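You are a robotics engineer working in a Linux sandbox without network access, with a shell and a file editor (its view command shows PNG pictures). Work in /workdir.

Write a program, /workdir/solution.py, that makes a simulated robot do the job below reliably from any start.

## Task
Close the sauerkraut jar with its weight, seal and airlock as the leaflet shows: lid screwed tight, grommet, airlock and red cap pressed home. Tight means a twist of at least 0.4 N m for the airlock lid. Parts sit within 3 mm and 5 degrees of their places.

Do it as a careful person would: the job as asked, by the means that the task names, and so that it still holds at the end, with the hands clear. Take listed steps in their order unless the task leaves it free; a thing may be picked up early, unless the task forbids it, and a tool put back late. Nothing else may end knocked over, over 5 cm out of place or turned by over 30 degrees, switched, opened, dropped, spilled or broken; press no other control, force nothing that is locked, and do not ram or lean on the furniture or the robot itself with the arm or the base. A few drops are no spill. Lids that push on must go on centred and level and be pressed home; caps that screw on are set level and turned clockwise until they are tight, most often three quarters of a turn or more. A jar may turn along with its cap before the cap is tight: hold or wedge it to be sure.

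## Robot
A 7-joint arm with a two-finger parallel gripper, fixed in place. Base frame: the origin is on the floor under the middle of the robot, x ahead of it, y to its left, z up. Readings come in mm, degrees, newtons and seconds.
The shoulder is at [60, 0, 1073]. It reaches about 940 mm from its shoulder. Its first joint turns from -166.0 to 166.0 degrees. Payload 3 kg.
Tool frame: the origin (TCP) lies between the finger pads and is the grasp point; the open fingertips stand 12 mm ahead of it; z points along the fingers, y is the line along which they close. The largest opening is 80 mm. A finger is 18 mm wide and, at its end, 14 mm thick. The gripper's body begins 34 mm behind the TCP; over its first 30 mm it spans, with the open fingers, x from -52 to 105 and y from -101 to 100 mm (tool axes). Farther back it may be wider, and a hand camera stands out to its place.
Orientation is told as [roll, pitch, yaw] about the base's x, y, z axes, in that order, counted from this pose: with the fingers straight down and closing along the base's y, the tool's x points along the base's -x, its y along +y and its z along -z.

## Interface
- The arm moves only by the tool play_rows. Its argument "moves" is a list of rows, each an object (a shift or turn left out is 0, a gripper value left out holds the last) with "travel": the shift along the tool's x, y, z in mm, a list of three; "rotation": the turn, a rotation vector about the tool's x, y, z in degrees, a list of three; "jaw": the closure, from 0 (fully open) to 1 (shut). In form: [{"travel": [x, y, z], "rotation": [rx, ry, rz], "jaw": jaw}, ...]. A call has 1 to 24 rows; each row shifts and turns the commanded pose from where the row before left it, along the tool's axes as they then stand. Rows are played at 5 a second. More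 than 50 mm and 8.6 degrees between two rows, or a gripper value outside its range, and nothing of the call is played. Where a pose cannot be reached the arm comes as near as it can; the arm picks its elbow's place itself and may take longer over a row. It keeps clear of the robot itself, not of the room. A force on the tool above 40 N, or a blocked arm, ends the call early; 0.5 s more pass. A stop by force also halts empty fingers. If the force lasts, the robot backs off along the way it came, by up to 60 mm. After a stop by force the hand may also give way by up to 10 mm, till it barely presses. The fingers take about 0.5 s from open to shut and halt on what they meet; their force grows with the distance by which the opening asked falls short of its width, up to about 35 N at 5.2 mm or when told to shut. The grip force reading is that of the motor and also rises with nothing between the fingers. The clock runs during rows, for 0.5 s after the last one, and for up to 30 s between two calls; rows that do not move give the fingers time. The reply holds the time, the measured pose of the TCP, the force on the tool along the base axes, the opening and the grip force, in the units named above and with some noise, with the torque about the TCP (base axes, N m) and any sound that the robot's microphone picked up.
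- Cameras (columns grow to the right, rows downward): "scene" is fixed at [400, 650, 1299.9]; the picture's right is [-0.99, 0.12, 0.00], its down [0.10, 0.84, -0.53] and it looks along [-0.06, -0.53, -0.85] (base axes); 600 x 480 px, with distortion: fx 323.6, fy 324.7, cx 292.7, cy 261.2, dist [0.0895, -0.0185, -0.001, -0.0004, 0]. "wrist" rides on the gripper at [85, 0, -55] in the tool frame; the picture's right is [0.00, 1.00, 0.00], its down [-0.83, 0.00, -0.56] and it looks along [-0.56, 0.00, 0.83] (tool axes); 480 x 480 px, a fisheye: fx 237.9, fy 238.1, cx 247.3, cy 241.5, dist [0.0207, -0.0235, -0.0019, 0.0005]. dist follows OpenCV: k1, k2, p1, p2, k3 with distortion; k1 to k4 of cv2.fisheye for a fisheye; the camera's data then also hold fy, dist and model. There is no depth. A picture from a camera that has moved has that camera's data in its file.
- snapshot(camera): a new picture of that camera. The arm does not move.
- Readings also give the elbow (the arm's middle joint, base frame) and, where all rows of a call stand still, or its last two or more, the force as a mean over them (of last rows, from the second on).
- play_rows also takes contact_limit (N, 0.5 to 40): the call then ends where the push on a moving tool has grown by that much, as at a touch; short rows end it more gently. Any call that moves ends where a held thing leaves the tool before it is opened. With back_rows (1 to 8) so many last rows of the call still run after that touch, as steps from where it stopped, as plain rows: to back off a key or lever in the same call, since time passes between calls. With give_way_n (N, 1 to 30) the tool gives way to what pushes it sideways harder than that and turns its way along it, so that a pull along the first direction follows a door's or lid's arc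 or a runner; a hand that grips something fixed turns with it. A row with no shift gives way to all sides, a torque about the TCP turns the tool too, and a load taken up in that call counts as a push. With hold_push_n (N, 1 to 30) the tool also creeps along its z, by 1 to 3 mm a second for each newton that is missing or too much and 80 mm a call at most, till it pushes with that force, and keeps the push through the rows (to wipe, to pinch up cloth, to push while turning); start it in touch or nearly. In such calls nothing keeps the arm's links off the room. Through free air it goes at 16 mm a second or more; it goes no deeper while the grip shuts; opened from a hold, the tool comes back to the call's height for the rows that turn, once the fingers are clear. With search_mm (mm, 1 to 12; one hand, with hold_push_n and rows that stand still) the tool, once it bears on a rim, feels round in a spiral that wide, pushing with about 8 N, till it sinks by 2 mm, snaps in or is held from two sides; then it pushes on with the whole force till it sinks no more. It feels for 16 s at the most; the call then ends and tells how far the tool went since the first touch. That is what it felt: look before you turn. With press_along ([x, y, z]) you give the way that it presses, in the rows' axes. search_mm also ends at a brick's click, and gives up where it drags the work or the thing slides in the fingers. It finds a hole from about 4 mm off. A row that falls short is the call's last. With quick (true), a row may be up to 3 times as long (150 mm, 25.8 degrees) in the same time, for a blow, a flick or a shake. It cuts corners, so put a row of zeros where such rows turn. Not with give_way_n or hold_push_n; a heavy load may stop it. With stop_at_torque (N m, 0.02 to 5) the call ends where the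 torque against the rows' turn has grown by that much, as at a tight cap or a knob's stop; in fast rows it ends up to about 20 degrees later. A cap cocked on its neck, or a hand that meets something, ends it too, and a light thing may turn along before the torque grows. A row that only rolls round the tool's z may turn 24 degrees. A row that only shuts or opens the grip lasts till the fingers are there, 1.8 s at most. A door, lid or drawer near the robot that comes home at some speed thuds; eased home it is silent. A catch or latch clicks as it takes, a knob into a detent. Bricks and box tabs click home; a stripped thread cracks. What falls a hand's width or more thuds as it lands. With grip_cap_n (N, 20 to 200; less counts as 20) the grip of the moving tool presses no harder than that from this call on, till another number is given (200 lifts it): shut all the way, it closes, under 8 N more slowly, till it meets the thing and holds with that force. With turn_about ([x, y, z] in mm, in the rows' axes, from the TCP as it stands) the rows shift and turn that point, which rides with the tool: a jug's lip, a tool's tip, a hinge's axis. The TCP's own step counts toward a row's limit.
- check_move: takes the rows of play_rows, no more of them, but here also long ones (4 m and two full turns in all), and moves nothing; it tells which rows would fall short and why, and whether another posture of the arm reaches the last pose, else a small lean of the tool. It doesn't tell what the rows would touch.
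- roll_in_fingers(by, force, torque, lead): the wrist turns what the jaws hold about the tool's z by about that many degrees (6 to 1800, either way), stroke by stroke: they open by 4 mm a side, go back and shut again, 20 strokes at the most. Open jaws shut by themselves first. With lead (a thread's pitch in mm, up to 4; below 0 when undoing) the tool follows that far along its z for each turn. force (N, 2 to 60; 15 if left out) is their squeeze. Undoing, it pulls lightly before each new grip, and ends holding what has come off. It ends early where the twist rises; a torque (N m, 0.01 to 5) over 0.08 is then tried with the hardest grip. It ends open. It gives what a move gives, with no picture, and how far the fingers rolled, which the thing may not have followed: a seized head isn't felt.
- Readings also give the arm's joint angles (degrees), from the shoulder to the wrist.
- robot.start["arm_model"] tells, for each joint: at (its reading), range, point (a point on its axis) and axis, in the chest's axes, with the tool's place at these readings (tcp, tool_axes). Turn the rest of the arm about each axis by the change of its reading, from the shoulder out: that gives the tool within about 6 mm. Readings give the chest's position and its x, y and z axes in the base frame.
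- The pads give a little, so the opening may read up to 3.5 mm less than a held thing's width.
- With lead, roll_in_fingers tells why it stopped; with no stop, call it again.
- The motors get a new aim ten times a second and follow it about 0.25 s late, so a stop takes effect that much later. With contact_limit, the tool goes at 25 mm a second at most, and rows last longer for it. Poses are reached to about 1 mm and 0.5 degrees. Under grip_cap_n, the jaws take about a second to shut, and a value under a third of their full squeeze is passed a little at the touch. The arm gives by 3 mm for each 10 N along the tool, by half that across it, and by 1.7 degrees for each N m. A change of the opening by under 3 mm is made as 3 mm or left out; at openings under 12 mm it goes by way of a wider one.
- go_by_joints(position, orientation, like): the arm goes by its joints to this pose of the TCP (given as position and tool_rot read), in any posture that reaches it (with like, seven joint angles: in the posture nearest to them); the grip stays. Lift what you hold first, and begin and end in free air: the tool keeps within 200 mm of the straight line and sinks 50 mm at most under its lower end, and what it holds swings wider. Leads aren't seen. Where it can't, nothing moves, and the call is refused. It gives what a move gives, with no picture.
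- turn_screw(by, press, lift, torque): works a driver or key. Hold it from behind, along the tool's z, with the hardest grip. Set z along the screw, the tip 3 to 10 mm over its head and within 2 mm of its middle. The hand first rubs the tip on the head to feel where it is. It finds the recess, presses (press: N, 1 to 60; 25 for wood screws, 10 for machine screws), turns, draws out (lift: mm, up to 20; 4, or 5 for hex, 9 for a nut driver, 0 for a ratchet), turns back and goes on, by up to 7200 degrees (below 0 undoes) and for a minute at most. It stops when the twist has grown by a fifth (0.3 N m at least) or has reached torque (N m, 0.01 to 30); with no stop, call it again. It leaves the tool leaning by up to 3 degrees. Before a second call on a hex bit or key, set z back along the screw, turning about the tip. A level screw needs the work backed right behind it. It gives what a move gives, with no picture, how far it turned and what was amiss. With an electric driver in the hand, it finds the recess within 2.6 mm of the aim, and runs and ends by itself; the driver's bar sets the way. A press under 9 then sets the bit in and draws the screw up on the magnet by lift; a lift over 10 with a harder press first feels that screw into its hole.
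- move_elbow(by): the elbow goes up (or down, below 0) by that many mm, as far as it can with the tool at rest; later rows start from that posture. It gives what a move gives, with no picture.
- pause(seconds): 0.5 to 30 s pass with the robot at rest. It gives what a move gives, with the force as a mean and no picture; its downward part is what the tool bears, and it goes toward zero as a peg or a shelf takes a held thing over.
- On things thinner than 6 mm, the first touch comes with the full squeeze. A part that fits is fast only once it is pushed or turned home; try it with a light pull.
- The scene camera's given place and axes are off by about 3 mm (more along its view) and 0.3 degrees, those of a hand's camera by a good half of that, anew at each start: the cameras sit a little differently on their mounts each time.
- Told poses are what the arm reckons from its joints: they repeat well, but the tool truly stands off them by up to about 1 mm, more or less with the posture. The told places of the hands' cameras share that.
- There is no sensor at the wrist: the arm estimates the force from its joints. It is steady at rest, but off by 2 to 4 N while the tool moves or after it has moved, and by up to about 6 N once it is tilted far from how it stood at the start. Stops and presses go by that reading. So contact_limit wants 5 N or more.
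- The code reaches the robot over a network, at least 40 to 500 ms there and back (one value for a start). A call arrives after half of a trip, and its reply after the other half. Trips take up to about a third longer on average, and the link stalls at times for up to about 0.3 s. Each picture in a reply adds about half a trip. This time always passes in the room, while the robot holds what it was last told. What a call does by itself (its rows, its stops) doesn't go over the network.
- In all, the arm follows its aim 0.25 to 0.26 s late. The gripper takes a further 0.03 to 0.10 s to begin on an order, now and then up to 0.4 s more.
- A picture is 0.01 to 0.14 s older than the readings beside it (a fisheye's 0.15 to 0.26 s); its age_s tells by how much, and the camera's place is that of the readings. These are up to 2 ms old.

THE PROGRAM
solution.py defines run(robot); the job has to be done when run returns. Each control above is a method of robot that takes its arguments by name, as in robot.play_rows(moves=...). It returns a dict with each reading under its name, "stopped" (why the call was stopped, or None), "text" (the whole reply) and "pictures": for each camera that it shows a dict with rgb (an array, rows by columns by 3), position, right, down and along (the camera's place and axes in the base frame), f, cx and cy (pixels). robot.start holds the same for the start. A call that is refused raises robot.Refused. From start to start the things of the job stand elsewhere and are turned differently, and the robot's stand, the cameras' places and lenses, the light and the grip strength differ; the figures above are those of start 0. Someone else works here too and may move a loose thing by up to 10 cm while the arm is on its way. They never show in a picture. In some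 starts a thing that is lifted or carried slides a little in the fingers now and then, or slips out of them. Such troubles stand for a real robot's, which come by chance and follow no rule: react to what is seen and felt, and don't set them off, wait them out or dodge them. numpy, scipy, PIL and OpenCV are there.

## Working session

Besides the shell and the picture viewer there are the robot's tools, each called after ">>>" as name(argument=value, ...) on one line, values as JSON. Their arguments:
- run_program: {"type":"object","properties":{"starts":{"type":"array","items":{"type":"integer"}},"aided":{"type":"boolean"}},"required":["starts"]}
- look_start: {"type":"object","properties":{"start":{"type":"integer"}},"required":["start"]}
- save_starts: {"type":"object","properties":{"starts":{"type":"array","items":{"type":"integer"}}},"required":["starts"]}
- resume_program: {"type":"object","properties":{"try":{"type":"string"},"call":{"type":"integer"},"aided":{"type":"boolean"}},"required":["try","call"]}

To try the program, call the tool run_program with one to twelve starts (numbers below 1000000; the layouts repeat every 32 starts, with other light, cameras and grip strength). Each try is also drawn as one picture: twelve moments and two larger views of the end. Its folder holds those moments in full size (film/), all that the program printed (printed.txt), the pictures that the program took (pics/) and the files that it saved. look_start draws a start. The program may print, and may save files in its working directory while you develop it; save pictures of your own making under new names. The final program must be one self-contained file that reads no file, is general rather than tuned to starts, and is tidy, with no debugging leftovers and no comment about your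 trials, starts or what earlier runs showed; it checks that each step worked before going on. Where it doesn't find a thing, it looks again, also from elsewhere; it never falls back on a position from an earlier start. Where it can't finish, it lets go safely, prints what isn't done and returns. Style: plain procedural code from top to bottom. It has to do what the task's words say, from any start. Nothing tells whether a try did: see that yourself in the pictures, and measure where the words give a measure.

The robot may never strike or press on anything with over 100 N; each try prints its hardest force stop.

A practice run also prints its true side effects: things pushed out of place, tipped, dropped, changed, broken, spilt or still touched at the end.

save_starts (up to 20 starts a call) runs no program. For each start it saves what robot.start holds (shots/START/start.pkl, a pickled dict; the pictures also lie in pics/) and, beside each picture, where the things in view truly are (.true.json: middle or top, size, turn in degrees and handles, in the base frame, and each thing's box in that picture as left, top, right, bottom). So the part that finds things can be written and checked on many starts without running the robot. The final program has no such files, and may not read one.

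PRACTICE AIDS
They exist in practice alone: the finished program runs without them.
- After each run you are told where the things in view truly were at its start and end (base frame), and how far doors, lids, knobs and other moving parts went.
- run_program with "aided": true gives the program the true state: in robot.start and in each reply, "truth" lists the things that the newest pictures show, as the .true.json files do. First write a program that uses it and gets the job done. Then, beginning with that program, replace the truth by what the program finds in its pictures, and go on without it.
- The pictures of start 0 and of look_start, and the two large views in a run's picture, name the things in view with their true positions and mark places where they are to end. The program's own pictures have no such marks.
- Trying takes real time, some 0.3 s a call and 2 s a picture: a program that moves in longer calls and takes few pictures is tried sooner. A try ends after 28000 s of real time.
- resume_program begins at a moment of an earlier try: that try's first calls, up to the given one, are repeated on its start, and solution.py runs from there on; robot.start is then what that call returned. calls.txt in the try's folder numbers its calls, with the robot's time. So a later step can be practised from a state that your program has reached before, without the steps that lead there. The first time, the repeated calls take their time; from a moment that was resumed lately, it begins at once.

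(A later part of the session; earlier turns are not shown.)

```bash
cd /workdir && cat p2_plan.py
```

```text
# ---------------------------------------------------------------- the arm's model

def learn_arm(start):
    """Keep the joint axes, and cover the arm's links with balls that include a safety margin."""
    model, chest = start["arm_model"], np.array(start["chest position"])
    arm.at = np.array(model["at"])
    arm.low, arm.high = np.array(model["range"]).T
    arm.points, arm.axes = np.array(model["point"]) + chest, unit(np.array(model["axis"]))
    arm.tcp, arm.tool = np.array(model["tcp"]) + chest, np.array(model["tool_axes"]).T
    elbow, wrist, flange = arm.points[[3, 4, 6]]
    forearm, hinge, spindle = arm.axes[4:]
    out = unit(np.cross(spindle, np.cross(flange - wrist, spindle)))
    balls = [(3, elbow + 50 * side * arm.axes[3], 60) for side in (-1, 1)]
    balls += [(4, wrist - back * forearm + side * hinge, radius) for back, side, radius in (
        (310, 0, 60), (250, 0, 58), (200, 20, 54), (160, 55, 42), (115, 80, 36), (60, 85, 42),
        (0, 80, 52), (0, 40, 52))]
    balls += [(5, wrist + far * out + down * spindle, 49) for far, down in (
        (0, 0), (45, 0), (88, -30), (88, 15), (88, 55))]
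    arm.balls = [(link, centre, radius + 10) for link, centre, radius in balls]


def hand_balls(opening):
    """Rows of x, y, z, radius in the tool frame, margins included; the fingers come first."""
    balls = [(x, side * (opening / 2 + out), z, radius) for side in (-1, 1) for x, out, z, radius in (
        (-6, 3.5, 9, 3.5), (6, 3.5, 9, 3.5), (-6, 10.5, 9, 3.5), (6, 10.5, 9, 3.5),
        (-3, 7, 1, 7.5), (3, 7, 1, 7.5), (0, 8, -10, 10.5), (0, 14, -24, 14))]
    balls += [(0, y, -54, 25) for y in range(-81, 82, 27)]
    balls += [(0, y, -76, 36) for y in range(-70, 71, 35)]
    balls += [(-40, y, z, 17) for y in (-14, 14) for z in (-54, -80)]
    balls += [(93, 0, -65, 29), (55, 0, -88, 17), (0, 0, -120, 52), (0, -62, -122, 36), (0, 70, -112, 30)]
    return np.array(balls, float)


def forward(joints):
    """Tool poses, and each link's motion since the start, for rows of joint angles."""
    axes, shift, links = np.tile(np.eye(3), (len(joints), 1, 1)), np.zeros((len(joints), 3)), []
    for j in range(7):
        step = turn(arm.axes[j], joints[:, j, None] - arm.at[j])
        shift = shift + np.einsum("nij,nj->ni", axes, arm.points[j] - step @ arm.points[j])
        axes = axes @ step
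        links.append((axes, shift))
    return axes @ arm.tcp + shift, axes @ arm.tool, links


def inverse(places, axes, joints, rounds):
    """The nearest joint angles that give these poses, and the errors that remain."""
    for _ in range(rounds):
        at, facing, links = forward(joints)
        error = np.hstack([places - at, 200 * Rotation.from_matrix(axes @ facing.swapaxes(1, 2)).as_rotvec()])
        jacobian = np.zeros((len(joints), 6, 7))
        for j, (link_axes, shift) in enumerate(links):
            line = link_axes @ arm.axes[j]
            jacobian[:, :3, j] = np.cross(line, at - link_axes @ arm.points[j] - shift)
            jacobian[:, 3:, j] = 200 * line
        pull = np.linalg.solve(jacobian @ jacobian.swapaxes(1, 2) + 100 * np.eye(6), error[..., None])
        change = np.degrees(jacobian.swapaxes(1, 2) @ pull)[..., 0]
        change /= np.maximum(1, abs(change).max(axis=1, keepdims=True) / 25)
        joints = np.clip(joints + change, arm.low + 3, arm.high - 3)
    return joints, np.linalg.norm(error, axis=1)


# ---------------------------------------------------------------- keeping clear

def solid(foot, axes, outer, low, high, inner=0, half=(0, 0)):
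    """A tube, or with half sizes a box with round corners, along the third of its axes."""
    return foot, axes, outer, low, high, inner, np.array(half)


def solids_of(name, part):
    return [solid(part.foot, least_turn(UP, part.axis), *tube) for tube in SHAPES[name]]


def stack_top():
    return max([RIM] + [SEATS[name] + length(name) for name in room.fitted])


def obstacles(without=None, loose=True):
    """The parts, the jar and its holder."""
    parts = {**(room.parts if loose else {}), **{name: seat(name) for name in room.fitted}}
    solids = [piece for name, part in parts.items() if name != without for piece in solids_of(name, part)]
    if room.jar is not None:
        axes = turn(UP, room.jar_yaw)
        solids += [solid(room.jar, axes, 0, 0, 8, half=(71, 84)), solid(room.jar, axes, 0, 0, 41, half=(62, 62)),
                   solid(room.jar, axes, 26, 0, 135, half=(19, 19)), solid(room.jar, axes, 54, 135, 150, 38),
                   solid(room.jar, axes, 43, 150, RIM, 38)]
    return solids


def gaps(points, solids, floor=TABLE):
    """Distances from points to the table, to these solids and to all that is on the map."""
    gap = points[..., 2] - floor
    for foot, axes, outer, low, high, inner, half in solids:
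        local = (points - foot) @ axes
        radius = np.hypot(*np.moveaxis(np.maximum(abs(local[..., :2]) - half, 0), -1, 0))
        aside = np.maximum(radius - outer, inner - radius)
        beyond = np.maximum(low - local[..., 2], local[..., 2] - high)
        gap = np.minimum(gap, np.hypot(np.maximum(aside, 0), np.maximum(beyond, 0)))
    for distances, height, lean in room.maps:
        level = np.minimum(points[..., 2:] - TABLE, height)
        aside = distances[cell_of(points - level * lean)] / np.sqrt(1 + lean @ lean)
        gap = np.minimum(gap, np.hypot(aside, points[..., 2] - TABLE - level[..., 0]))
    return gap


def hand_gap(places, axes, balls, solids):
    """The least room that the hand has at each pose. The fingers need less of it than the rest."""
    points = places[:, None] + balls[:, :3] @ axes.swapaxes(1, 2)
    points[:, :16] += UP
    gap = gaps(points, solids) - balls[:, 3]
    gap[:, :16] *= np.where(gap[:, :16] > 0, 6, 1)
    return gap.min(axis=1)


def descents(places, axes, balls, solids, hover, slanting):
    """For each pose, where to hover before it, and the least room that the hand has on its way down."""
    rises, rooms = [0 * places + hover * UP] + [-hover * axes[:, :, 2]] * slanting, []
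    for rise in rises:
        path = [share * rise for share in np.linspace(0, 1, 10)] + [rise + up * UP for up in range(8, 240, 8)]
        rooms.append(np.min([hand_gap(places + shift, axes, balls, solids) for shift in path], axis=0))
    slanted = rooms[-1] > rooms[0] + 2
    return places + np.where(slanted[:, None], rises[-1], rises[0]), np.where(slanted, rooms[-1], rooms[0])


def wrist_gap(places, axes, solids):
    """A quick estimate of the room, or else the reach, that the wrist has to spare at each pose."""
    along, flange = axes[:, :, 2], places - 207 * axes[:, :, 2]
    wrist = flange + 88 * unit(np.cross(along, np.cross(arm.points[0] - flange, along)))
    return np.minimum(gaps(wrist, solids) - 59, 717 - np.linalg.norm(wrist - arm.points[0], axis=1))


def arm_gap(joints, balls, solids):
    places, axes, links = forward(joints)
    points = np.stack([links[link][0] @ centre + links[link][1] for link, centre, _ in arm.balls], axis=1)
    gap = gaps(points, solids) - [radius for _, _, radius in arm.balls]
    return np.minimum(gap.min(axis=1), hand_gap(places, axes, balls, solids))


def follow(joints, places, axes, balls, solids, steps):
    """Try straight moves on the model: the joints at their ends, and the least room on the way."""
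    first, facing, _ = forward(joints)
    spin = Rotation.from_matrix(axes @ facing.swapaxes(1, 2)).as_rotvec()
    least = np.full(len(joints), np.inf)
    for share in np.arange(1, steps + 1) / steps:
        before = joints
        joints, error = inverse(first + share * (places - first),
                                Rotation.from_rotvec(share * spin).as_matrix() @ facing, joints, 4)
        failed = (error > 2) | (abs(joints - before).max(axis=1) > 35) | (joints[:, 3] < 28)
        least = np.minimum(least, np.where(failed, -100, arm_gap(joints, balls, solids)))
    return joints, least


def overhead(places, axes):
    """Places at travelling height over these, drawn in toward the shoulder as far as the reach needs."""
    high = np.column_stack([places[:, :2], np.maximum(places[:, 2], TRAVEL)])
    wrist = high - 207 * axes[:, :, 2] - arm.points[0]
    flat = np.linalg.norm(wrist[:, :2], axis=1)
    most = np.sqrt(np.maximum(765 ** 2 - wrist[:, 2] ** 2, 1))
    high[:, :2] -= unit(wrist[:, :2]) * np.maximum(flat - most, 0)[:, None]
    return high


def tightness(gap):
    return 40 * np.exp(-np.maximum(gap, 0) / 8)


def best_few(costs, gap, count):
    order = np.argsort(costs + tightness(gap))
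    return order[gap[order] > 0][:count]


def plan(poses, balls, solids, hover, slanting=False, most=70):
    """Routes from overhead down to poses given as (place, axes, cost), the best route first.

    Each pose is tried from the present posture, and from postures with the elbow swung aside.
    """
    if not poses:
        return []
    places, axes, costs = columns(poses)
    rough = costs + 3 * np.maximum(15 - wrist_gap(places, axes, solids), 0)
    hovers, room_left = places.copy(), hand_gap(places, axes, balls, solids)
    order = best_few(rough, room_left, 4 * most)
    if len(order):
        hovers[order], room_left[order] = descents(places[order], axes[order], balls, solids, hover, slanting)
        order = order[best_few(rough[order], room_left[order], most)]
    if not len(order):
        return []
    present = np.array(now.reply["joint angles"])
    high = overhead(hovers[order], axes[order])
    direct, direct_gap = follow(np.tile(present, (len(order), 1)), high, axes[order], balls, solids, 14)
    swings = np.repeat([0, -35, 35, -70, 70], len(order))
    index = np.tile(order, 5)
    bearing = azimuth((places[index] - arm.points[0]).T)
    roll = (bearing - azimuth(axes[index, :, 1].T) + 90 + 225) % 360 - 225
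    seeds = np.column_stack([bearing - 0.6 * swings, 0 * swings + 35, swings, 0 * swings + 90,
                             -0.6 * swings, 0 * swings + 55, roll])
    swung, error = inverse(np.tile(high, (5, 1)), axes[index], seeds, 25)
    swung_gap = np.where(error < 2, np.inf, -100)
    for share in np.linspace(0.1, 1, 8):
        between = present + share * (swung - present)
        sagging = forward(between)[0][:, 2] < min(TRAVEL, tool_pose()[0][2]) - 15
        swung_gap = np.minimum(swung_gap, np.where(sagging, -100, arm_gap(between, balls, solids)))
    index = np.concatenate([order, index])
    top, least = np.vstack([direct, swung]), np.concatenate([direct_gap, swung_gap])
    by_joints = np.arange(len(top)) >= len(order)
    joints, gap = follow(top, hovers[index], axes[index], balls, solids, 10)
    joints, last_gap = follow(joints, places[index], axes[index], balls, solids, 3)
    least = np.min([least, gap, last_gap, room_left[index]], axis=0)
    slack = np.minimum(joints - arm.low, arm.high - joints).min(axis=1)
    total = (costs[index] + tightness(least) + 20 * np.exp(-slack / 10) + 4 * by_joints
             + 15 * np.exp(-(joints[:, 3] - 28) / 12) + 0.01 * abs(top - present).sum(axis=1)
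             + 0.2 * np.maximum(abs(top[:, 2]) - 30, 0))
    return [SimpleNamespace(choice=index[k], place=places[index[k]], axes=axes[index[k]], cost=total[k],
                            posture=top[k] if by_joints[k] else None, hover=hovers[index[k]], gap=least[k], joints=joints[k])
            for k in np.argsort(total) if least[k] > 0]


def travel(goal, axes=None, **options):
    """Move through what should be free air. Returns whether the arm got there."""
    stopped = move(goal, axes, **options)
    if stopped:
        raise Trouble(stopped)
    return np.linalg.norm(tool_pose()[0] - goal) < 5


def go_overhead():
    place, axes = tool_pose()
    if place[2] < TABLE + stack_top() + 40:
        travel(place + 40 * UP, step=15)
    if place[2] < TRAVEL - 5:
        travel(overhead(tool_pose()[0][None], axes[None])[0])


def swing_to(place, axes, posture):
    angles = Rotation.from_matrix(axes @ TOOL_DOWN).as_euler("xyz", degrees=True)
    try:
        act("go_by_joints", position=place.tolist(), orientation=angles.tolist(), like=posture.tolist())
    except now.robot.Refused:
        return False
    if now.reply["stopped"]:
        raise Trouble(now.reply["stopped"])
    return True


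def take_route(routes):
    """Travel to the hovering place of the first of these routes that the arm manages."""
    for route in routes[:1] + [route for route in routes[1:] if route.posture is not None][:8]:
        high = overhead(route.hover[None], route.axes[None])[0]
        arrived = travel(high, route.axes) if route.posture is None else swing_to(high, route.axes, route.posture)
        if arrived and travel(route.hover, route.axes, step=40 if route.gap > 12 else 12):
            return route
        go_overhead()
    raise Trouble("there is no clear way")


def go_to(poses, opening, hover=1.0, without=None):
    go_overhead()
    return take_route(plan(poses, hand_balls(opening), obstacles(without), hover))
```

```bash
cd /workdir && cat p3_vision.py
```

```text
# ---------------------------------------------------------------- pictures

# How each thing looks, as (tone, value where the likeness is 0, value where it is 1).
BLUE = [("tint", 0.06, 0.22), ("red", 0.1, -0.2)]
COLOURS = {
    "cloth": [("red", 0.07, 0.11), ("red", 0.6, 0.5), ("tint", -0.08, -0.05), ("tint", 0.1, 0.07), ("shade", -1, -0.8)],
    "kraut": [("tint", -0.03, -0.12), ("red", 0.3, 0.2), ("red", -0.3, -0.2)],
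    "wood": [("tint", -0.15, -0.25), ("red", 0.15, 0.25), ("red", 0.65, 0.55)],
    "jar": [("red", 0.3, -0.1)],
    "weight": [("red", -0.03, -0.18), ("tint", 0.06, 0.02), ("tint", -0.25, -0.15)],
    "seal": [("red", 0.35, 0.55), ("tint", -0.1, -0.35)],
    "lid": BLUE,
    "grommet": [("shade", -0.5, -1.3), ("red", -0.35, -0.2), ("red", 0.7, 0.5)],
    "body": [("tint", 0.01, 0.06), ("tint", 0.2, 0.14), ("red", 0.2, 0.05)],
    "float": BLUE,
    "float's top": BLUE,
    "cap": [("red", 0.45, 0.85), ("tint", -0.2, 0)],
}
OUTLINES = {**SHAPES, "lid": SHAPES["lid"][1:], "float's top": [(11, 49, 50, 0)], "jar": [(41, RIM - 1, RIM, 0)]}


def blur(image, width):
    return cv2.GaussianBlur(image.astype(np.float32), (0, 0), width)


def snapshot():
    act("pause", seconds=0.5)
    picture = now.robot.snapshot(camera="wrist")["pictures"]["wrist"]
    red, green, blue = np.moveaxis(np.log(blur(picture["rgb"], 0.7) + 6), -1, 0)
    view = SimpleNamespace(picture=picture, tool=tool_pose(), opening=now.reply["opening"], stack_top=stack_top(),
                           red=red - green, blue=blue - green, light=red, likeness={})
    aim(view)
    return view


def aim(view):
    """Set a view's place and axes from the tool's pose and the camera's mount."""
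    told = np.array([view.picture[key] for key in ("right", "down", "along")]).T
    view.eye = view.tool[0] + view.tool[1] @ camera.mount + told @ camera.error[:3]
    view.axes = told @ Rotation.from_rotvec(camera.error[3:], degrees=True).as_matrix()


def pixels(view, points):
    picture = view.picture
    x, y, z = np.moveaxis(((points - view.eye) @ view.axes).astype(np.float32), -1, 0)
    aside = np.hypot(x, y) + 1e-6
    angle = np.minimum(np.arctan2(aside, z), 1.5)
    scale = angle * np.polyval([*picture["dist"][::-1], 1], angle ** 2) / aside
    return np.dstack([picture["cx"] + picture["f"] * scale * x, picture["cy"] + picture["fy"] * scale * y])


def sample(view, image, points):
    """An image's values where these rows of points show in the fisheye picture."""
    return cv2.remap(image, pixels(view, points).astype(np.float32), None, cv2.INTER_LINEAR)


def in_sight(view, points):
    """Whether points are in the picture and hidden neither by the hand nor by the jar."""
    place, axes = view.tool
    eye, ray = (view.eye - place) @ axes, unit(points - view.eye)
    right, down, along = np.moveaxis(ray @ view.axes, -1, 0)
    x, y, z = np.moveaxis(ray @ axes, -1, 0)
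    seen = (along > 0.5) & (abs(right) < 0.82) & (abs(down) < 0.82) & (z > -0.41 * x)
    for face in (-10, 0, 10):
        far = (face - eye[0]) / np.minimum(x, -1e-3)
        ahead, out = eye[2] + far * z, abs(eye[1] + far * y) - view.opening / 2
        seen &= (ahead > 14) | (out < -2) | (out > 25 - 0.55 * ahead)
    if room.jar is not None:
        seen &= (points[..., 2] > TABLE + 100) | ~behind_jar(view.eye, points, view.stack_top)
    return seen


def behind_jar(eye, points, top):
    return hits(eye - room.jar, points - room.jar, [(54, 45, 150, 0), (48, 150, RIM + 8, 0), (26, RIM, top + 3, 0)])


def balance(views):
    """Find the colour of the cloth's cream squares, against which all tones are measured."""
    window, samples = np.ones((21, 21), np.uint8), []
    for view in views:
        low, high = cv2.erode(view.red, window), cv2.dilate(view.red, window)
        chequered = cv2.erode(np.uint8((high - low > 0.2) & (high - low < 0.65) & (view.light > 4)), window)
        cream = (chequered > 0) & (view.red < low + 0.2 * (high - low))
        samples.append(np.column_stack([view.red[cream], view.blue[cream], view.light[cream]]))
    camera.cream = np.median(np.vstack(samples), axis=0)


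def likeness(view, name):
    """How much each pixel looks like this thing. Tint and shade are the same on all squares of the cloth."""
    if name not in view.likeness:
        red = view.red - camera.cream[0]
        tint, shade = view.blue - camera.cream[1] + 0.1 * red, view.light + 0.42 * red
        cloth = (abs(red - 0.3) < 0.15) & (abs(tint) < 0.05) & (view.light > 4)
        shade = shade - (np.median(shade[cloth]) if cloth.sum() > 2000 else camera.cream[2])
        tones = {"red": red, "tint": tint, "shade": shade}
        ramps = [np.clip((tones[tone] - none) / (full - none), 0, 1) for tone, none, full in COLOURS[name]]
        view.likeness[name] = np.prod(ramps, axis=0).astype(np.float32)
    return view.likeness[name]


def calibrate(views):
    """Find the error of the camera's mount that makes the cloth's pattern agree between these views."""
    points = map_points(0)[::2, ::2]
    points = points[np.linalg.norm(points - room.jar, axis=-1) < 450][None]
    patterns, valid = [], []
    for view in views:
        red = np.clip(view.red - camera.cream[0], 0, 0.4)
        detail = blur(red, 1.2) - blur(red, 12)
        patterns.append(detail / np.sqrt(blur(detail ** 2, 12) + 1e-4))
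        cloth = cv2.erode(cv2.dilate(likeness(view, "cloth"), np.ones((21, 21))), np.ones((31, 31)))
        steep = unit(points - view.eye)[..., 2] < -0.55
        valid.append(steep & in_sight(view, points) & (sample(view, cloth, points) > 0.5))
    valid, spread = np.array(valid), np.array([1.5, 1.5, 2, 0.15, 0.15, 0.15])

    def misfit(scaled):
        camera.error = scaled * spread
        for view in views:
            aim(view)
        values = np.array([sample(view, pattern, points) for view, pattern in zip(views, patterns)])
        return (values - (values * valid).sum(axis=0) / np.maximum(valid.sum(axis=0), 1))[valid]

    scaled = np.zeros(6)
    for _ in range(8):
        slopes = np.array([(misfit(scaled + step) - misfit(scaled - step)) / 0.6 for step in 0.3 * np.eye(6)])
        errors = misfit(scaled)
        weighted = slopes / (0.8 + 20 * errors ** 2)
        scaled -= np.linalg.solve(weighted @ slopes.T + np.eye(6), weighted @ errors + scaled)
    misfit(scaled)


# ---------------------------------------------------------------- fitting outlines

def hits(eye, points, tubes):
    """Whether the lines from the eye through points meet any of these upright tubes."""
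    ray = points - eye
    slope = ray[..., :2] / np.where(abs(ray[..., 2:]) < 1e-6, 1e-6, ray[..., 2:])
    closest = eye[2] - slope @ eye[:2] / ((slope ** 2).sum(axis=-1) + 1e-12)
    hit = np.zeros(points.shape[:-1], bool)
    for outer, low, high, inner in tubes:
        near, bottom, top = (np.linalg.norm(eye[:2] + slope * (height - eye[2]), axis=-1)
                             for height in (np.clip(closest, low, high)[..., None], low, high))
        hit |= (near < outer) & (np.maximum(bottom, top) >= inner)
    return hit


def outline(name, part, eye):
    """Points on a part's outline as seen from the eye, and the outward directions there."""
    axes, tubes = least_turn(UP, part.axis), OUTLINES[name]
    eye = (eye - part.foot) @ axes
    points, tangents = [], []
    for outer, low, high, inner in tubes:
        for radius in {outer, inner} - {0}:
            around = np.linspace(0, 2 * np.pi, int(24 + radius), endpoint=False)
            ring = np.column_stack([np.cos(around), np.sin(around), 0 * around])
            points += [radius * ring + low * UP, radius * ring + high * UP]
            tangents += [ring[:, [1, 0, 2]] * [-1, 1, 0]] * 2
        heights = np.arange(low + 1, high, 3.0)[:, None] * UP
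        for side in (-1, 1):
            around = np.arctan2(eye[1], eye[0]) + side * np.arccos(outer / max(outer, np.hypot(*eye[:2])))
            points.append(heights + [outer * np.cos(around), outer * np.sin(around), 0])
            tangents.append(0 * heights + UP)
    points = np.vstack(points)
    outward = unit(np.cross(points - eye, np.vstack(tangents)))
    points, outward = np.vstack([points, points]), np.vstack([outward, -outward])
    keep = hits(eye, points - 0.3 * outward, tubes) & ~hits(eye, points + 0.3 * outward, tubes)
    return part.foot + points[keep] @ axes.T, outward[keep] @ axes.T


def edges(name, part, view, reach):
    """Where the picture has the part's edge, measured outward from its expected outline, and how plainly."""
    points, outward = outline(name, part, view.eye)
    pixel = np.linalg.norm(points.mean(axis=0) - view.eye) / view.picture["f"]
    offsets = np.linspace(-1, 1, 29) * (reach + 3.5 * pixel)
    lines = points[:, None] + offsets[:, None] * outward[:, None]
    profile = sample(view, likeness(view, name), lines)
    fall = cv2.GaussianBlur(np.float32(-np.gradient(profile, axis=1)), (0, 0), pixel / np.diff(offsets)[0], sigmaY=0.01)
    best = np.argmax(fall * np.exp(-0.5 * (offsets / offsets[-1]) ** 2), axis=1)
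    fall = np.maximum(fall, 0) * (abs(offsets - offsets[best, None]) < 2.5 * pixel + np.diff(offsets)[0])
    strength = fall.sum(axis=1)
    found = fall @ offsets / (strength + 1e-6)
    seen = in_sight(view, points) & in_sight(view, points + (found[:, None] + 2 * pixel) * outward)
    return SimpleNamespace(points=points[seen], outward=outward[seen], found=found[seen], strength=strength[seen],
                           inside=profile[seen, 0], pixel=pixel + 0 * found[seen], share=seen / len(seen))


def fit(name, guess, views, slack, reach=8.0, frame=np.eye(3)):
    """Fit a part's outline to the views; slack is how far it may shift (mm) and tip (degrees) in the frame's axes.

    The result's score is the share of the visible outline that agrees with the pictures,
    and its fill the share that has the part's colour on its inner side.
    """
    pivot = (OUTLINES[name][0][1] + OUTLINES[name][-1][2]) / 2
    spread = np.array([*slack[:3], *np.radians(slack[3:]), 0.3])
    part, change = guess, np.zeros(7)
    for span in reach * np.array([1, 0.7, 0.4, 0.2, 0.1, 0]):
        found = [edges(name, part, view, span) for view in views]
        points, outward, offset, strength, inside, pixel, share = (
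            np.concatenate([getattr(edge, key) for edge in found])
            for key in ("points", "outward", "found", "strength", "inside", "pixel", "share"))
        lever = np.cross(points - part.foot - pivot * part.axis, outward)
        slopes = np.column_stack([outward @ frame, lever @ frame, np.ones(len(points))]) * spread
        step = np.zeros(7)
        for _ in range(4):
            weight = strength ** 2 / (pixel ** 2 + ((offset - slopes @ step) / (0.7 + span / 3)) ** 2) / 2
            step = np.linalg.solve(slopes.T * weight @ slopes + np.eye(7), slopes.T * weight @ offset - change * ([1] * 6 + [0]))
        change[:6] += step[:6]
        axis = Rotation.from_rotvec(frame @ (change * spread)[3:6]).apply(guess.axis)
        part = pose(guess.foot + frame @ (change * spread)[:3] + pivot * (guess.axis - axis), axis)
    blurred = 0.5 * pixel + (0.9 if name in ("weight", "body") else 0.3)
    agree = np.minimum(strength / 0.7, 1) * np.exp(-0.5 * ((offset - slopes @ step) / blurred) ** 2)
    part.fill = np.minimum(2 * inside, 1).sum() / max(len(inside), 1)
    part.score = agree.sum() / max(len(agree), 15) * min(1, share.sum() / 0.3)
    return part


# ---------------------------------------------------------------- finding things

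def map_points(height):
    along = (np.arange(MAP_SIZE, dtype=np.float32) + 0.5) * MAP_CELL
    x, y = np.meshgrid(along + MAP_CORNER[0], along + MAP_CORNER[1])
    return np.dstack([x, y, 0 * x + TABLE + height])


def cell_of(points):
    column, row = np.moveaxis(np.clip((points[..., :2] - MAP_CORNER) / MAP_CELL, 0, MAP_SIZE - 1).astype(int), -1, 0)
    return row, column


def disc(radius):
    return cv2.getStructuringElement(cv2.MORPH_ELLIPSE, (2 * round(radius / MAP_CELL) + 1,) * 2)


def largest(mask):
    _, labels, stats, _ = cv2.connectedComponentsWithStats(np.uint8(mask))
    return labels == 1 + np.argmax(np.append(stats[1:, cv2.CC_STAT_AREA], 0))


def bare_cloth(views):
    """The cells of the map in which any of the views shows the cloth."""
    points, bare = map_points(0), np.zeros((MAP_SIZE, MAP_SIZE), bool)
    for view in views:
        steep = unit(points - view.eye)[..., 2] < -0.45
        cloth = steep & in_sight(view, points) & (sample(view, likeness(view, "cloth"), points) > 0.5)
        cloth = cv2.morphologyEx(np.uint8(cloth), cv2.MORPH_OPEN, np.ones((3, 3)))
        bare |= largest(cv2.morphologyEx(cloth, cv2.MORPH_CLOSE, disc(12)))
    return bare


def from_above(views, names, height):
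    """Maps of the likeness to each of these things, averaged over the views that show the cell."""
    points = map_points(height)
    totals, weights = np.zeros((len(names), MAP_SIZE, MAP_SIZE)), 0.02
    for view in views:
        weight = in_sight(view, points) * (400 / np.linalg.norm(points - view.eye, axis=-1)) ** 3
        where = pixels(view, points).astype(np.float32)
        totals += [weight * cv2.remap(likeness(view, name), where, None, cv2.INTER_LINEAR) for name in names]
        weights = weights + weight
    return totals / weights


def peaks(heat, radius, count):
    """The places on the table where a map has its strongest patches of about this radius."""
    heat = blur(heat, 0.7 * radius / MAP_CELL) - blur(heat, 2 * radius / MAP_CELL)
    tops = (heat == cv2.dilate(heat, disc(radius))) & (heat > 0.02)
    return map_points(0)[tops][np.argsort(-heat[tops])[:count]]


def hull(mask):
    corners = cv2.convexHull(cv2.findNonZero(np.uint8(mask)))
    return cv2.fillConvexPoly(np.zeros(mask.shape, np.uint8), corners, 1)


def find_jar(views):
    """The jar is a tall yellowish column in the largest hole of the cloth, or None."""
    bare = bare_cloth(views)
    if bare.sum() < 5000:
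        return None
    column = from_above(views, ["kraut"], 20)[0] * from_above(views, ["kraut"], SEATS["weight"])[0]
    spots = peaks(column * ~bare * cv2.erode(hull(bare), disc(80)), 45, 1)
    return spots[0] if len(spots) else None


def distance_map(mask):
    return MAP_CELL * (cv2.distanceTransform(np.uint8(~mask), cv2.DIST_L2, 5) - 0.8).clip(0, 100)


def back_direction(mask):
    """The way across a long patch of the map that leads away from the jar."""
    if not mask.any():
        return 0 * UP
    centre, (along, across), angle = cv2.minAreaRect(cv2.findNonZero(np.uint8(largest(mask))))
    way = heading(angle + 90 * (along > across))
    return way * np.sign(way[:2] @ (MAP_CORNER + MAP_CELL * np.array(centre) - room.jar[:2]))


def map_room(views):
    """Map what else stands on the cloth: the tall leaflet, which leans back, and the low wooden block."""
    bare = bare_cloth(views)
    inside = cv2.erode(hull(bare), disc(40)) > 0
    around = map_points(0) - room.jar
    timber, plate = from_above(views, ["wood"], 24)[0], from_above(views, ["kraut"], 8)[0]
    near = np.linalg.norm(around, axis=-1) < 130
    cover = [(plate[near] - 0.5)[(abs(around[near] @ turn(UP, yaw)) < (70, 83, 1)).all(axis=1)].sum()
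             for yaw in range(180)]
    room.jar_yaw = float(np.argmax(cover))
    holder = (abs(around @ turn(UP, room.jar_yaw)) < (80, 93, 1)).all(axis=-1)
    wide = cv2.morphologyEx(np.uint8(~bare & ~holder), cv2.MORPH_OPEN, disc(60))
    tall = cv2.morphologyEx(cv2.dilate(wide, disc(26)) * ~bare * inside, cv2.MORPH_OPEN, disc(12)) > 0
    low = cv2.morphologyEx(np.uint8((timber > 0.6) & ~holder & inside), cv2.MORPH_OPEN, np.ones((4, 4))) > 0
    room.cloth = inside & ~tall & (abs(around @ turn(UP, room.jar_yaw)) > 60).any(axis=-1)
    room.maps = [(distance_map(tall), 270, 0.45 * back_direction(tall)), (distance_map(low), 26, 0 * UP)]


def resting_poses(name, spot):
    """The ways in which a part can rest with its bulk over a spot."""
    axes = [UP, -UP] if name in ("seal", "grommet") else [-UP] if name == "body" else [UP]
    bulk = np.mean(max(OUTLINES[name])[1:3])
    if name in ("grommet", "body", "float"):
        rising = 0.6 if name == "grommet" else 0
        axes += [unit(heading(yaw) + rising * UP) for yaw in range(0, 180 if name == "float" else 360, 45)]
    poses = [pose(spot - bulk * axis, axis) for axis in axes]
    for part in poses:
        part.foot[2] += spot[2] - lowest(name, part)
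    return poses


def lowest(name, part, way=UP):
    along, aside = way @ part.axis, np.linalg.norm(np.cross(way, part.axis), axis=-1)
    rims = [height * along - radius * aside for radius, *ends, _ in SHAPES[name] for height in ends]
    return way @ part.foot + np.min(rims, axis=0)


def ledges(spot):
    """The heights on which a part near this spot may rest: the cloth, the holder's plate, the block."""
    plate = (abs((spot - room.jar) @ turn(UP, room.jar_yaw)) < (83, 96, 1)).all()
    return [0] + [8] * int(plate) + [24] * int(room.maps[1][0][cell_of(spot)] < 8)


def identify(name, spot, views):
    """The pose near a spot that explains the views best; a plain upright one is preferred."""
    views = [view for view in views if in_sight(view, spot + 15 * UP)]
    views = sorted(views, key=lambda view: np.linalg.norm(view.eye - spot))[:4]
    if not views:
        return None
    guesses = [guess for height in ledges(spot) for guess in resting_poses(name, spot + height * UP)]
    fits = [fit(name, guess, views, (8, 8, 1, 0, 0, 25), 10) for guess in guesses]
    fits = sorted(fits, key=lambda part: -part.score * part.fill)[:3]
    fits = [fit(name, part, views, (4, 4, 0.3, 0, 0, 10), 5) for part in fits]
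    for part in fits:
        part.score = part.score * part.fill + 0.03 * (part.axis[2] > 0.99)
    best = max(fits, key=lambda part: part.score)
    loose = fit(name, best, views, (4, 4, 4, 8, 8, 8), 4)
    loose.score *= loose.fill
    return loose if loose.score > best.score + 0.1 else best


def find_parts(names, views, region=True):
    """The poses of those of the named parts that the views show in a region of the map."""
    found = {}
    for name, heat in zip(names, from_above(views, names, 16)):
        radius = max(tube[0] for tube in OUTLINES[name])
        for spot in peaks(heat * (room.cloth & region), radius, 4):
            part = identify(name, spot, views)
            if part is not None and (name not in found or part.score > found[name].score):
                found[name] = part
            if name in found and found[name].score > 0.7:
                break
    return found
```

```bash
cd /workdir && cat p4_steps.py | head -400
```

```text
# ---------------------------------------------------------------- looking around

def jar_bearing():
    return azimuth(room.jar - arm.points[0])


def look_from(bearing, distance, yaw, height=TRAVEL):
    """Take a picture from high up; bearing and distance count from the shoulder."""
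    place = arm.points[0] * [1, 1, 0] + distance * heading(bearing) + height * UP
    go_to([(place - back * heading(bearing), tool_axes(bearing + yaw + side), back / 4 + abs(side) / 2)
           for back in (0, 50, 100) for side in (0, -30, 30)], 80)
    return snapshot()


def sweep_for_jar():
    views = []
    for bearings, distance in (([-30, 10, 50, 90], 480), ([-60, -15, 30, 75, 110], 620)):
        if azimuth(tool_pose()[0]) > 30:
            bearings.reverse()
        views += [look_from(bearing, distance, 0, 1150) for bearing in bearings]
        balance(views)
        room.jar = find_jar(views)
        if room.jar is not None:
            return views
    raise Trouble("the jar is nowhere to be seen")


def circle_jar():
    """Calibrate the camera and measure the jar's place, from four sides."""
    bearing = jar_bearing()
    go_to([(room.jar + (RIM + 120) * UP, tool_axes(bearing), 0)], 80)
    for yaws in ((-90, 0, 90, 180), (180, 90, 0, -90)):
        views = []
        for yaw in yaws:
            travel(room.jar + (RIM + 60) * UP, tool_axes(bearing + yaw))
            views.append(snapshot())
        calibrate(views)
        rim = fit("jar", pose(room.jar), views, (20, 20, 0.5, 0, 0, 0), 25)
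        rim = fit("jar", rim, views, (5, 5, 4, 0, 0, 0), 4)
        room.jar = np.array([*rim.foot[:2], TABLE])
        if rim.score > 0.22:
            # The cloth's pattern leaves the scale open; the jar's height settles it.
            stretch = RIM / (RIM + rim.foot[2] - TABLE) - 1
            camera.error[:3] += stretch * (views[0].eye - room.jar) @ views[0].axes
            return views
    raise Trouble("the jar's rim is not where it should be")


def survey():
    """Find the jar, and map the parts and all else on the table."""
    set_jaws(80)
    views = sweep_for_jar() + circle_jar()
    views += [look_from(jar_bearing() + side, 700, 180 - side) for side in (-22, 0, 22)]
    for view in views:
        aim(view)
    map_room(views)
    room.parts = find_parts(list(SHAPES), views)


def look_at(spot):
    """Take close pictures of a spot from two sides."""
    go_overhead()
    set_jaws(80)
    views = []
    for _ in range(2):
        poses = []
        for height, lean, yaw in product((110, 160, 220, 290), (0, 15, -15, 30), range(0, 360, 30)):
            axes = tool_axes(yaw, lean)
            place = spot - height * axes[:, 2]
            eye = place + axes @ camera.mount
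            if spot[2] < TABLE + 100 and behind_jar(eye, spot + 20 * unit(room.jar - spot), stack_top()):
                continue
            alike = sum(np.exp(-angle_between(unit(eye - spot), unit(view.eye - spot)) / 30) for view in views)
            poses.append((place, axes, height / 8 + abs(lean) / 4 + 50 * alike))
        go_to(poses, 80)
        views.append(snapshot())
    return views


def loose_parts():
    return [name for name in SHAPES if name not in room.fitted]


def over_jar(point):
    return np.linalg.norm((point - room.jar)[:2]) < 55 and point[2] > TABLE + 100


def see_on_jar(name):
    """The part's pose if it shows at or near its seat, else None. The jar's place follows what is fixed to it."""
    views = look_at(middle(name, seat(name)))
    shown, tip = ("float's top", 0) if name == "float" else (name, 3)
    part = fit(shown, seat(name), views, (6, 6, 8, 2 * tip, 2 * tip, 0), 12)
    part = fit(shown, part, views, (3, 3, 3, tip, tip, 0), 4)
    if part.score < LEEWAY[name][0]:
        return None
    if name in ("seal", "lid", "grommet", "body") and in_place(name, part):
        room.jar[:2] = fit(name, seat(name), views, (3, 3, 5, 0, 0, 0), 6).foot[:2]
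    return part


def see_on_table(name, spot):
    """The part's pose if close pictures show it at or near this spot, else None."""
    for _ in range(3):
        found = find_parts(loose_parts(), look_at(spot), np.linalg.norm(map_points(0) - spot, axis=-1) < 170)
        room.parts.update({other: part for other, part in found.items()
                           if part.score > 0.6 and np.linalg.norm(middle(other, part) - spot) < 120})
        if name not in found or found[name].score < 0.33:
            return None
        shift, spot = np.linalg.norm(middle(name, found[name]) - spot), middle(name, found[name])
        if shift < 45:
            return found[name]
    return None


def locate(name):
    """Measure a part from close by. Where it is not as expected, search the table and the top of the jar."""
    for distance, yaw in ((700, 150), (450, 0), (600, -80), (None, None)):
        if name in room.parts:
            spot = middle(name, room.parts.pop(name))
            part = see_on_jar(name) if over_jar(spot) else see_on_table(name, spot)
            if part is not None:
                room.parts[name] = part
                return part
        if distance is not None:
            views = [look_from(jar_bearing() + side, distance, yaw) for side in (-40, -14, 14, 40)]
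            part = find_parts([name], views).get(name)
            room.parts[name] = part if part is not None and part.score > 0.25 else seat(name)
    room.parts.pop(name, None)
    raise Trouble(f"the {name} is nowhere to be seen")


def in_place(name, part):
    _, aside, above, tilt = LEEWAY[name]
    offset = middle(name, part) - middle(name, seat(name))
    return np.linalg.norm(offset[:2]) < aside and -8 < offset[2] < above and angle_between(part.axis, UP) < tilt


# ---------------------------------------------------------------- picking up

def grips(name, part, opening, shifts=(0,)):
    """Poses for taking a part from which it can also be put on, with costs.

    A lean is the angle between the fingers and the part's axis; a shift moves the pads sideways on the part.
    """
    frame = turn(UP, azimuth(part.axis)) @ turn([0, 1, 0], angle_between(part.axis, UP))
    most = {"body": 90, "float": 60, "grommet": 40, "weight": 25}.get(name, 40)
    poses = []
    for lean, yaw, shift in product(np.arange(-90, 91, 7.5), range(0, 360, 15), shifts):
        own = tool_axes(yaw, lean)
        axes = frame @ own
        slant, slope = angle_between(axes[:, 2], -UP), abs(axes[2, 1])
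        if abs(lean) > most or slant > 50 or slope > 0.3:
            continue
        offset = (GRIPS[name][0] + abs(own[2]) @ [9, 0, 12]) * UP + (37 * own[:, 1] if name == "seal" else 0)
        place = part.foot + frame @ offset + shift * unit(np.cross(UP, axes[:, 1]))
        place[2] = max(place[2], TABLE + 1.5 + abs(axes[2]) @ [9, opening / 2 + 14, 12])
        poses.append((place, axes, 0.5 * abs(lean) + 0.01 * slant ** 2 + 40 * slope + 8 * (shift != 0)))
    if not poses:
        return []
    places, axes, costs = columns(poses)
    later = hand_gap(room.jar + (RESTS[name][0] + 3) * UP + (places - part.foot) @ frame, frame.T @ axes,
                     hand_balls(GRIPS[name][1]), obstacles(name, loose=False))
    return [(places[k], axes[k], costs[k] + 20 * np.exp(-later[k] / 5)) for k in np.flatnonzero(later > 0)]


def ways_to_grip(name, part):
    """Routes to the part, and the opening that they allow."""
    shift = 14 if name == "body" else 4
    for spare, shifts in ((18, [0]), (7, [0, -shift, shift])):
        opening = GRIPS[name][1] + spare
        routes = plan(grips(name, part, opening, shifts), hand_balls(opening), obstacles(name), 45, True)
        if routes:
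            break
    return routes, opening


def slides(name, part):
    """Shifts over the cloth, with costs, that would give the hand more room to grip a part."""
    solids, opening = obstacles(name), GRIPS[name][1] + 18
    takes = grips(name, part, opening)
    if not takes:
        return []
    places, axes, _ = columns(takes)
    core = np.array([[*(part.foot + height * part.axis), radius] for radius, *ends, _ in SHAPES[name] for height in ends])
    rolling = 30 * (name in ("body", "float") and part.axis[2] < 0.5)
    found = []
    for side, far in product(range(0, 360, 15), (25, 50, 80, 120, 160)):
        path = np.linspace(0, far, 9)[:, None] * heading(azimuth(part.axis) + side)
        beside = (gaps(core[:, :3] + path[:, None], solids, -np.inf) - core[:, 3]).min(axis=1)
        if beside.min() > min(beside[0], 0) - 3 and room.cloth[cell_of(middle(name, part) + path[-1])]:
            there = np.minimum(hand_gap(places + path[-1], axes, hand_balls(opening), solids),
                               wrist_gap(places + path[-1], axes, solids))
            found.append((path[-1], far / 8 + 2.5 * max(25 - np.sort(there)[-4:].mean(), 0) + rolling * abs(heading(side)[1])))
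    return found


def touches(name, part, ways, opening):
    """Random poses from which a finger can move a part these ways: behind it, or on top of a flat one."""
    count, centre = len(ways), middle(name, part)
    axes = tool_axes(dice.uniform(0, 360, (count, 1)), dice.uniform(-45, 45, (count, 1)))
    finger = abs(np.einsum("ni,nij->nj", ways, axes)) @ [9, 7 if opening else 14, 0]
    tips = centre + (lowest(name, part, ways) - ways @ centre - finger - 8)[:, None] * ways
    tips[:, 2] = dice.uniform(lowest(name, part) + 3, centre[2] + 1, count).clip(max=lowest(name, part) + 12)
    radius, _, top, _ = dice.choice(SHAPES[name], count).T
    drags = (radius >= 20) & (part.axis[2] > 0.95) & (dice.random(count) < 0.5)
    tops = part.foot + (top + 3)[:, None] * UP + (radius - 8)[:, None] * dice.permutation(ways)
    tips = np.where(drags[:, None], tops, tips) + 9 * abs(axes[:, 2, :1]) * UP
    side = dice.choice([-1, 1], (count, 1)) * (opening / 2 + 7 if opening else 0)
    return tips - 12 * axes[:, :, 2] + side * axes[:, :, 1], axes, drags


def ways_to_shove(name, part):
    """Routes to the part, each with a stroke that then slides it to a roomier place; the best first."""
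    solids, found, options = obstacles(name), [], slides(name, part)
    for opening in (0, 80) if options else ():
        shifts, costs = columns([options[k] for k in dice.integers(len(options), size=12000)])
        places, axes, drags = touches(name, part, unit(shifts), opening)
        balls = hand_balls(opening)
        least = np.min([hand_gap(places + share * shifts, axes, balls, solids) for share in (0, 0.5, 1)], axis=0)
        costs += 25 * drags + opening / 8 + 60 * (1 + axes[:, 2, 2]) + tightness(least)
        free = np.flatnonzero(least > 0)
        routes = plan([(places[k], axes[k], costs[k]) for k in free], balls, obstacles(), 45, True, 200)
        for route in routes:
            route.shift, route.drags, route.opening = shifts[free[route.choice]], drags[free[route.choice]], opening
        if routes:
            joints, ends, axes = columns([(route.joints, route.place + route.shift, route.axes) for route in routes])
            found += [route for route, gap in zip(routes, follow(joints, ends, axes, balls, solids, 10)[1]) if gap > 0]
    return sorted(found, key=lambda route: route.cost)


def approach(name, route):
    if move(route.place, route.axes, step=5, contact_limit=7):
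        travel(route.hover, step=10)
        raise Trouble(f"the fingers met something on their way to the {name}")


def shove(name, part):
    """Slide a part that cannot be gripped where it lies."""
    route = take_route(ways_to_shove(name, part))
    set_jaws(route.opening)
    approach(name, route)
    if route.drags:
        rise(-7, step=2, contact_limit=6)
        move(tool_pose()[0] + route.shift, step=5, hold_push_n=6, press_along=(-route.axes[2]).tolist())
    else:
        move(route.place + route.shift + 8 * unit(route.shift), step=5, contact_limit=10)
    room.parts[name] = pose(part.foot + (tool_pose()[0] - route.place) * [1, 1, 0], part.axis)
    if not route.drags:
        move(tool_pose()[0] - 5 * unit(route.shift), step=5)
    travel(tool_pose()[0] + route.hover - route.place, step=5, contact_limit=8)


def in_room(held):
    place, axes = tool_pose()
    return pose(place + axes @ held.foot, axes @ held.axis)


def in_hand(part):
    place, axes = tool_pose()
    return pose((part.foot - place) @ axes, part.axis @ axes)


def holding(name):
    squash = 13 if name == "grommet" else 4
    return now.held is not None and -squash < now.reply["opening"] - GRIPS[name][1] < 3


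def carry(name, goal, axes=None, **options):
    travel(goal, axes, **options)
    if not holding(name):
        raise Trouble(f"the {name} slipped out of the fingers")


def see_held(name, guess):
    """How a picture shows the part in the fingers, or None."""
    slack = {"seal": (3, 1, 4, 5, 5, 0), "body": (3, 0, 3, 0, 4, 0)}.get(name, (1.2, 0, 5, 0, 3, 0))
    seen = fit(name, in_room(guess), [snapshot()], slack, 9, tool_pose()[1])
    return in_hand(seen) if seen.score > 0.4 else None


def watch_for_slide(name):
    """Compare the held part with how it should look, and allow for any slide."""
    gripped, before = now.gripped
    seen = see_held(name, gripped)
    if seen is None or before is None:
        return
    slide, tip = middle(name, seen) - middle(name, before), least_turn(before.axis, seen.axis)
    if name == "seal" or np.linalg.norm(slide) > 2 or angle_between(before.axis, seen.axis) > 3:
        axis = tip @ gripped.axis
        now.held = pose(middle(name, gripped) + slide - length(name) / 2 * axis, axis)


def pick(name, part, routes, opening):
    route = take_route(routes)
    set_jaws(opening)
    seen = fit(name, part, [snapshot()], (2, 2, 0.3, 0, 0, 3))
    if seen.score < 0.25 or np.linalg.norm(middle(name, seen) - middle(name, part)) > 4:
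        raise Trouble(f"the {name} has moved")
    approach(name, route)
    set_jaws(0)
    now.held, now.taken = in_hand(part), route.axes
    if not holding(name):
        now.held = None
        set_jaws(opening)
        travel(route.hover, step=10)
        raise Trouble(f"the fingers missed the {name}")
    if name != "seal":
        axis = unit(now.held.axis * [1, 0, 1])
        now.held = pose((middle(name, now.held) - length(name) / 2 * axis) * [1, 0, 1], axis)
    now.gripped = now.held, now.held if name in ("seal", "body") else see_held(name, now.held)
    carry(name, route.hover, step=8)


def let_go(name):
    set_jaws(GRIPS[name][1] + {"weight": 6, "seal": 10}.get(name, 15))
    room.parts[name], now.held = in_room(now.held), None
    travel(tool_pose()[0] + 30 * UP, step=10)


def put_down(name):
    """Lay the held part on a free patch of the table, the way up that it was taken."""
    spots = map_points(0)[::8, ::8][cv2.erode(np.uint8(room.cloth), disc(60))[::8, ::8] > 0]
    costs = abs(np.linalg.norm(spots, axis=1) - 580) / 10 + np.linalg.norm(spots - room.jar, axis=1) / 20
    costs += 200 * np.exp(-gaps(spots, obstacles(name), floor=-np.inf) / 50)
    poses = []
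    for k, yaw in product(np.argsort(costs)[:6], range(0, 360, 45)):
        axes = turn(UP, yaw) @ now.taken
        part = pose(axes @ now.held.foot, axes @ now.held.axis)
        poses.append((spots[k] - middle(name, part) * [1, 1, 0] + (10 - lowest(name, part)) * UP, axes, costs[k]))
    go_to(poses, now.reply["opening"], 10, name)
    rise(-26, step=2, contact_limit=6)
    let_go(name)


# ---------------------------------------------------------------- putting on

def tool_for(height, axes):
    """The tool's pose, near these axes, that holds the part upright over the jar with its foot at this height."""
    axes = least_turn(axes @ now.held.axis, UP) @ axes
    return room.jar + height * UP - axes @ now.held.foot, axes


def push(force, **options):
    """Press straight down with this force."""
    act("play_rows", moves=[{}] * 8, hold_push_n=force, press_along=(-tool_pose()[1][2]).tolist(), **options)


def put_on(name):
    """Bring the held part over the jar, lower it into its opening and let go."""
    rest, rim = RESTS[name]
    go_overhead()
    upright = tool_for(0, tool_pose()[1])[1]
    poses = [(*tool_for(rest + 3, turn(UP, yaw) @ upright), 0) for yaw in range(0, 360, 15)]
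    go_to(poses, now.reply["opening"], rim + 25 - rest, name)
    watch_for_slide(name)
    for height in (rim + 14, rim + 9):
        carry(name, *tool_for(height, tool_pose()[1]), step=10)
    act("pause", seconds=0.5)
    move(*tool_for(rest - 6, tool_pose()[1]), step=2, contact_limit=6)
    if holding(name) and in_room(now.held).foot[2] - TABLE > (rest + rim) / 2:
        push(28 if name == "grommet" else 8, search_mm=5)
        if name != "grommet":
            rise(min(0, TABLE + rest - 6 - in_room(now.held).foot[2]), step=2, contact_limit=6)
    if not holding(name):
        raise Trouble(f"the {name} slipped out of the fingers")
    if in_room(now.held).foot[2] - TABLE > (rest + rim) / 2 and not snapped(name):
        raise Trouble(f"the {name} did not go in")
    let_go(name)


def snapped(name):
    return name in PUSH_FITS and now.snaps > PUSH_FITS.index(name)


def press_home(name):
    """Press on a push fit with the fingertips until it and all below it have snapped."""
    opening = 18 if name == "body" else 0
    home = room.jar + (SEATS[name] + length(name) + 12) * UP
    route = go_to([(home + 3 * UP, tool_axes(yaw), 0) for yaw in range(0, 360, 30)], opening, 20, name)
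    set_jaws(opening)
    for aside, extra in (((0, 0), 0), ((1, -1), 2), ((-1, 1), 3), ((-1, -1), 3)):
        travel(home + [*aside, 12], route.axes, step=10)
        rise(-16, step=2, contact_limit=6)
        for force in (12, 18, 24, 30):
            if not snapped(name):
                push(force, give_way_n=1)
        for _ in range(extra):
            if not snapped(name):
                rise(-1.2)
        height = tool_pose()[0][2] - home[2]
        push(2, give_way_n=1)
        rise(10, step=3)
        if snapped(name):
            return
    if abs(height) > 2:
        raise Trouble(f"the {name} does not go home")
    print(f"The {name} is down on its seat, but no snap was heard")
    now.snaps = PUSH_FITS.index(name) + 1
```

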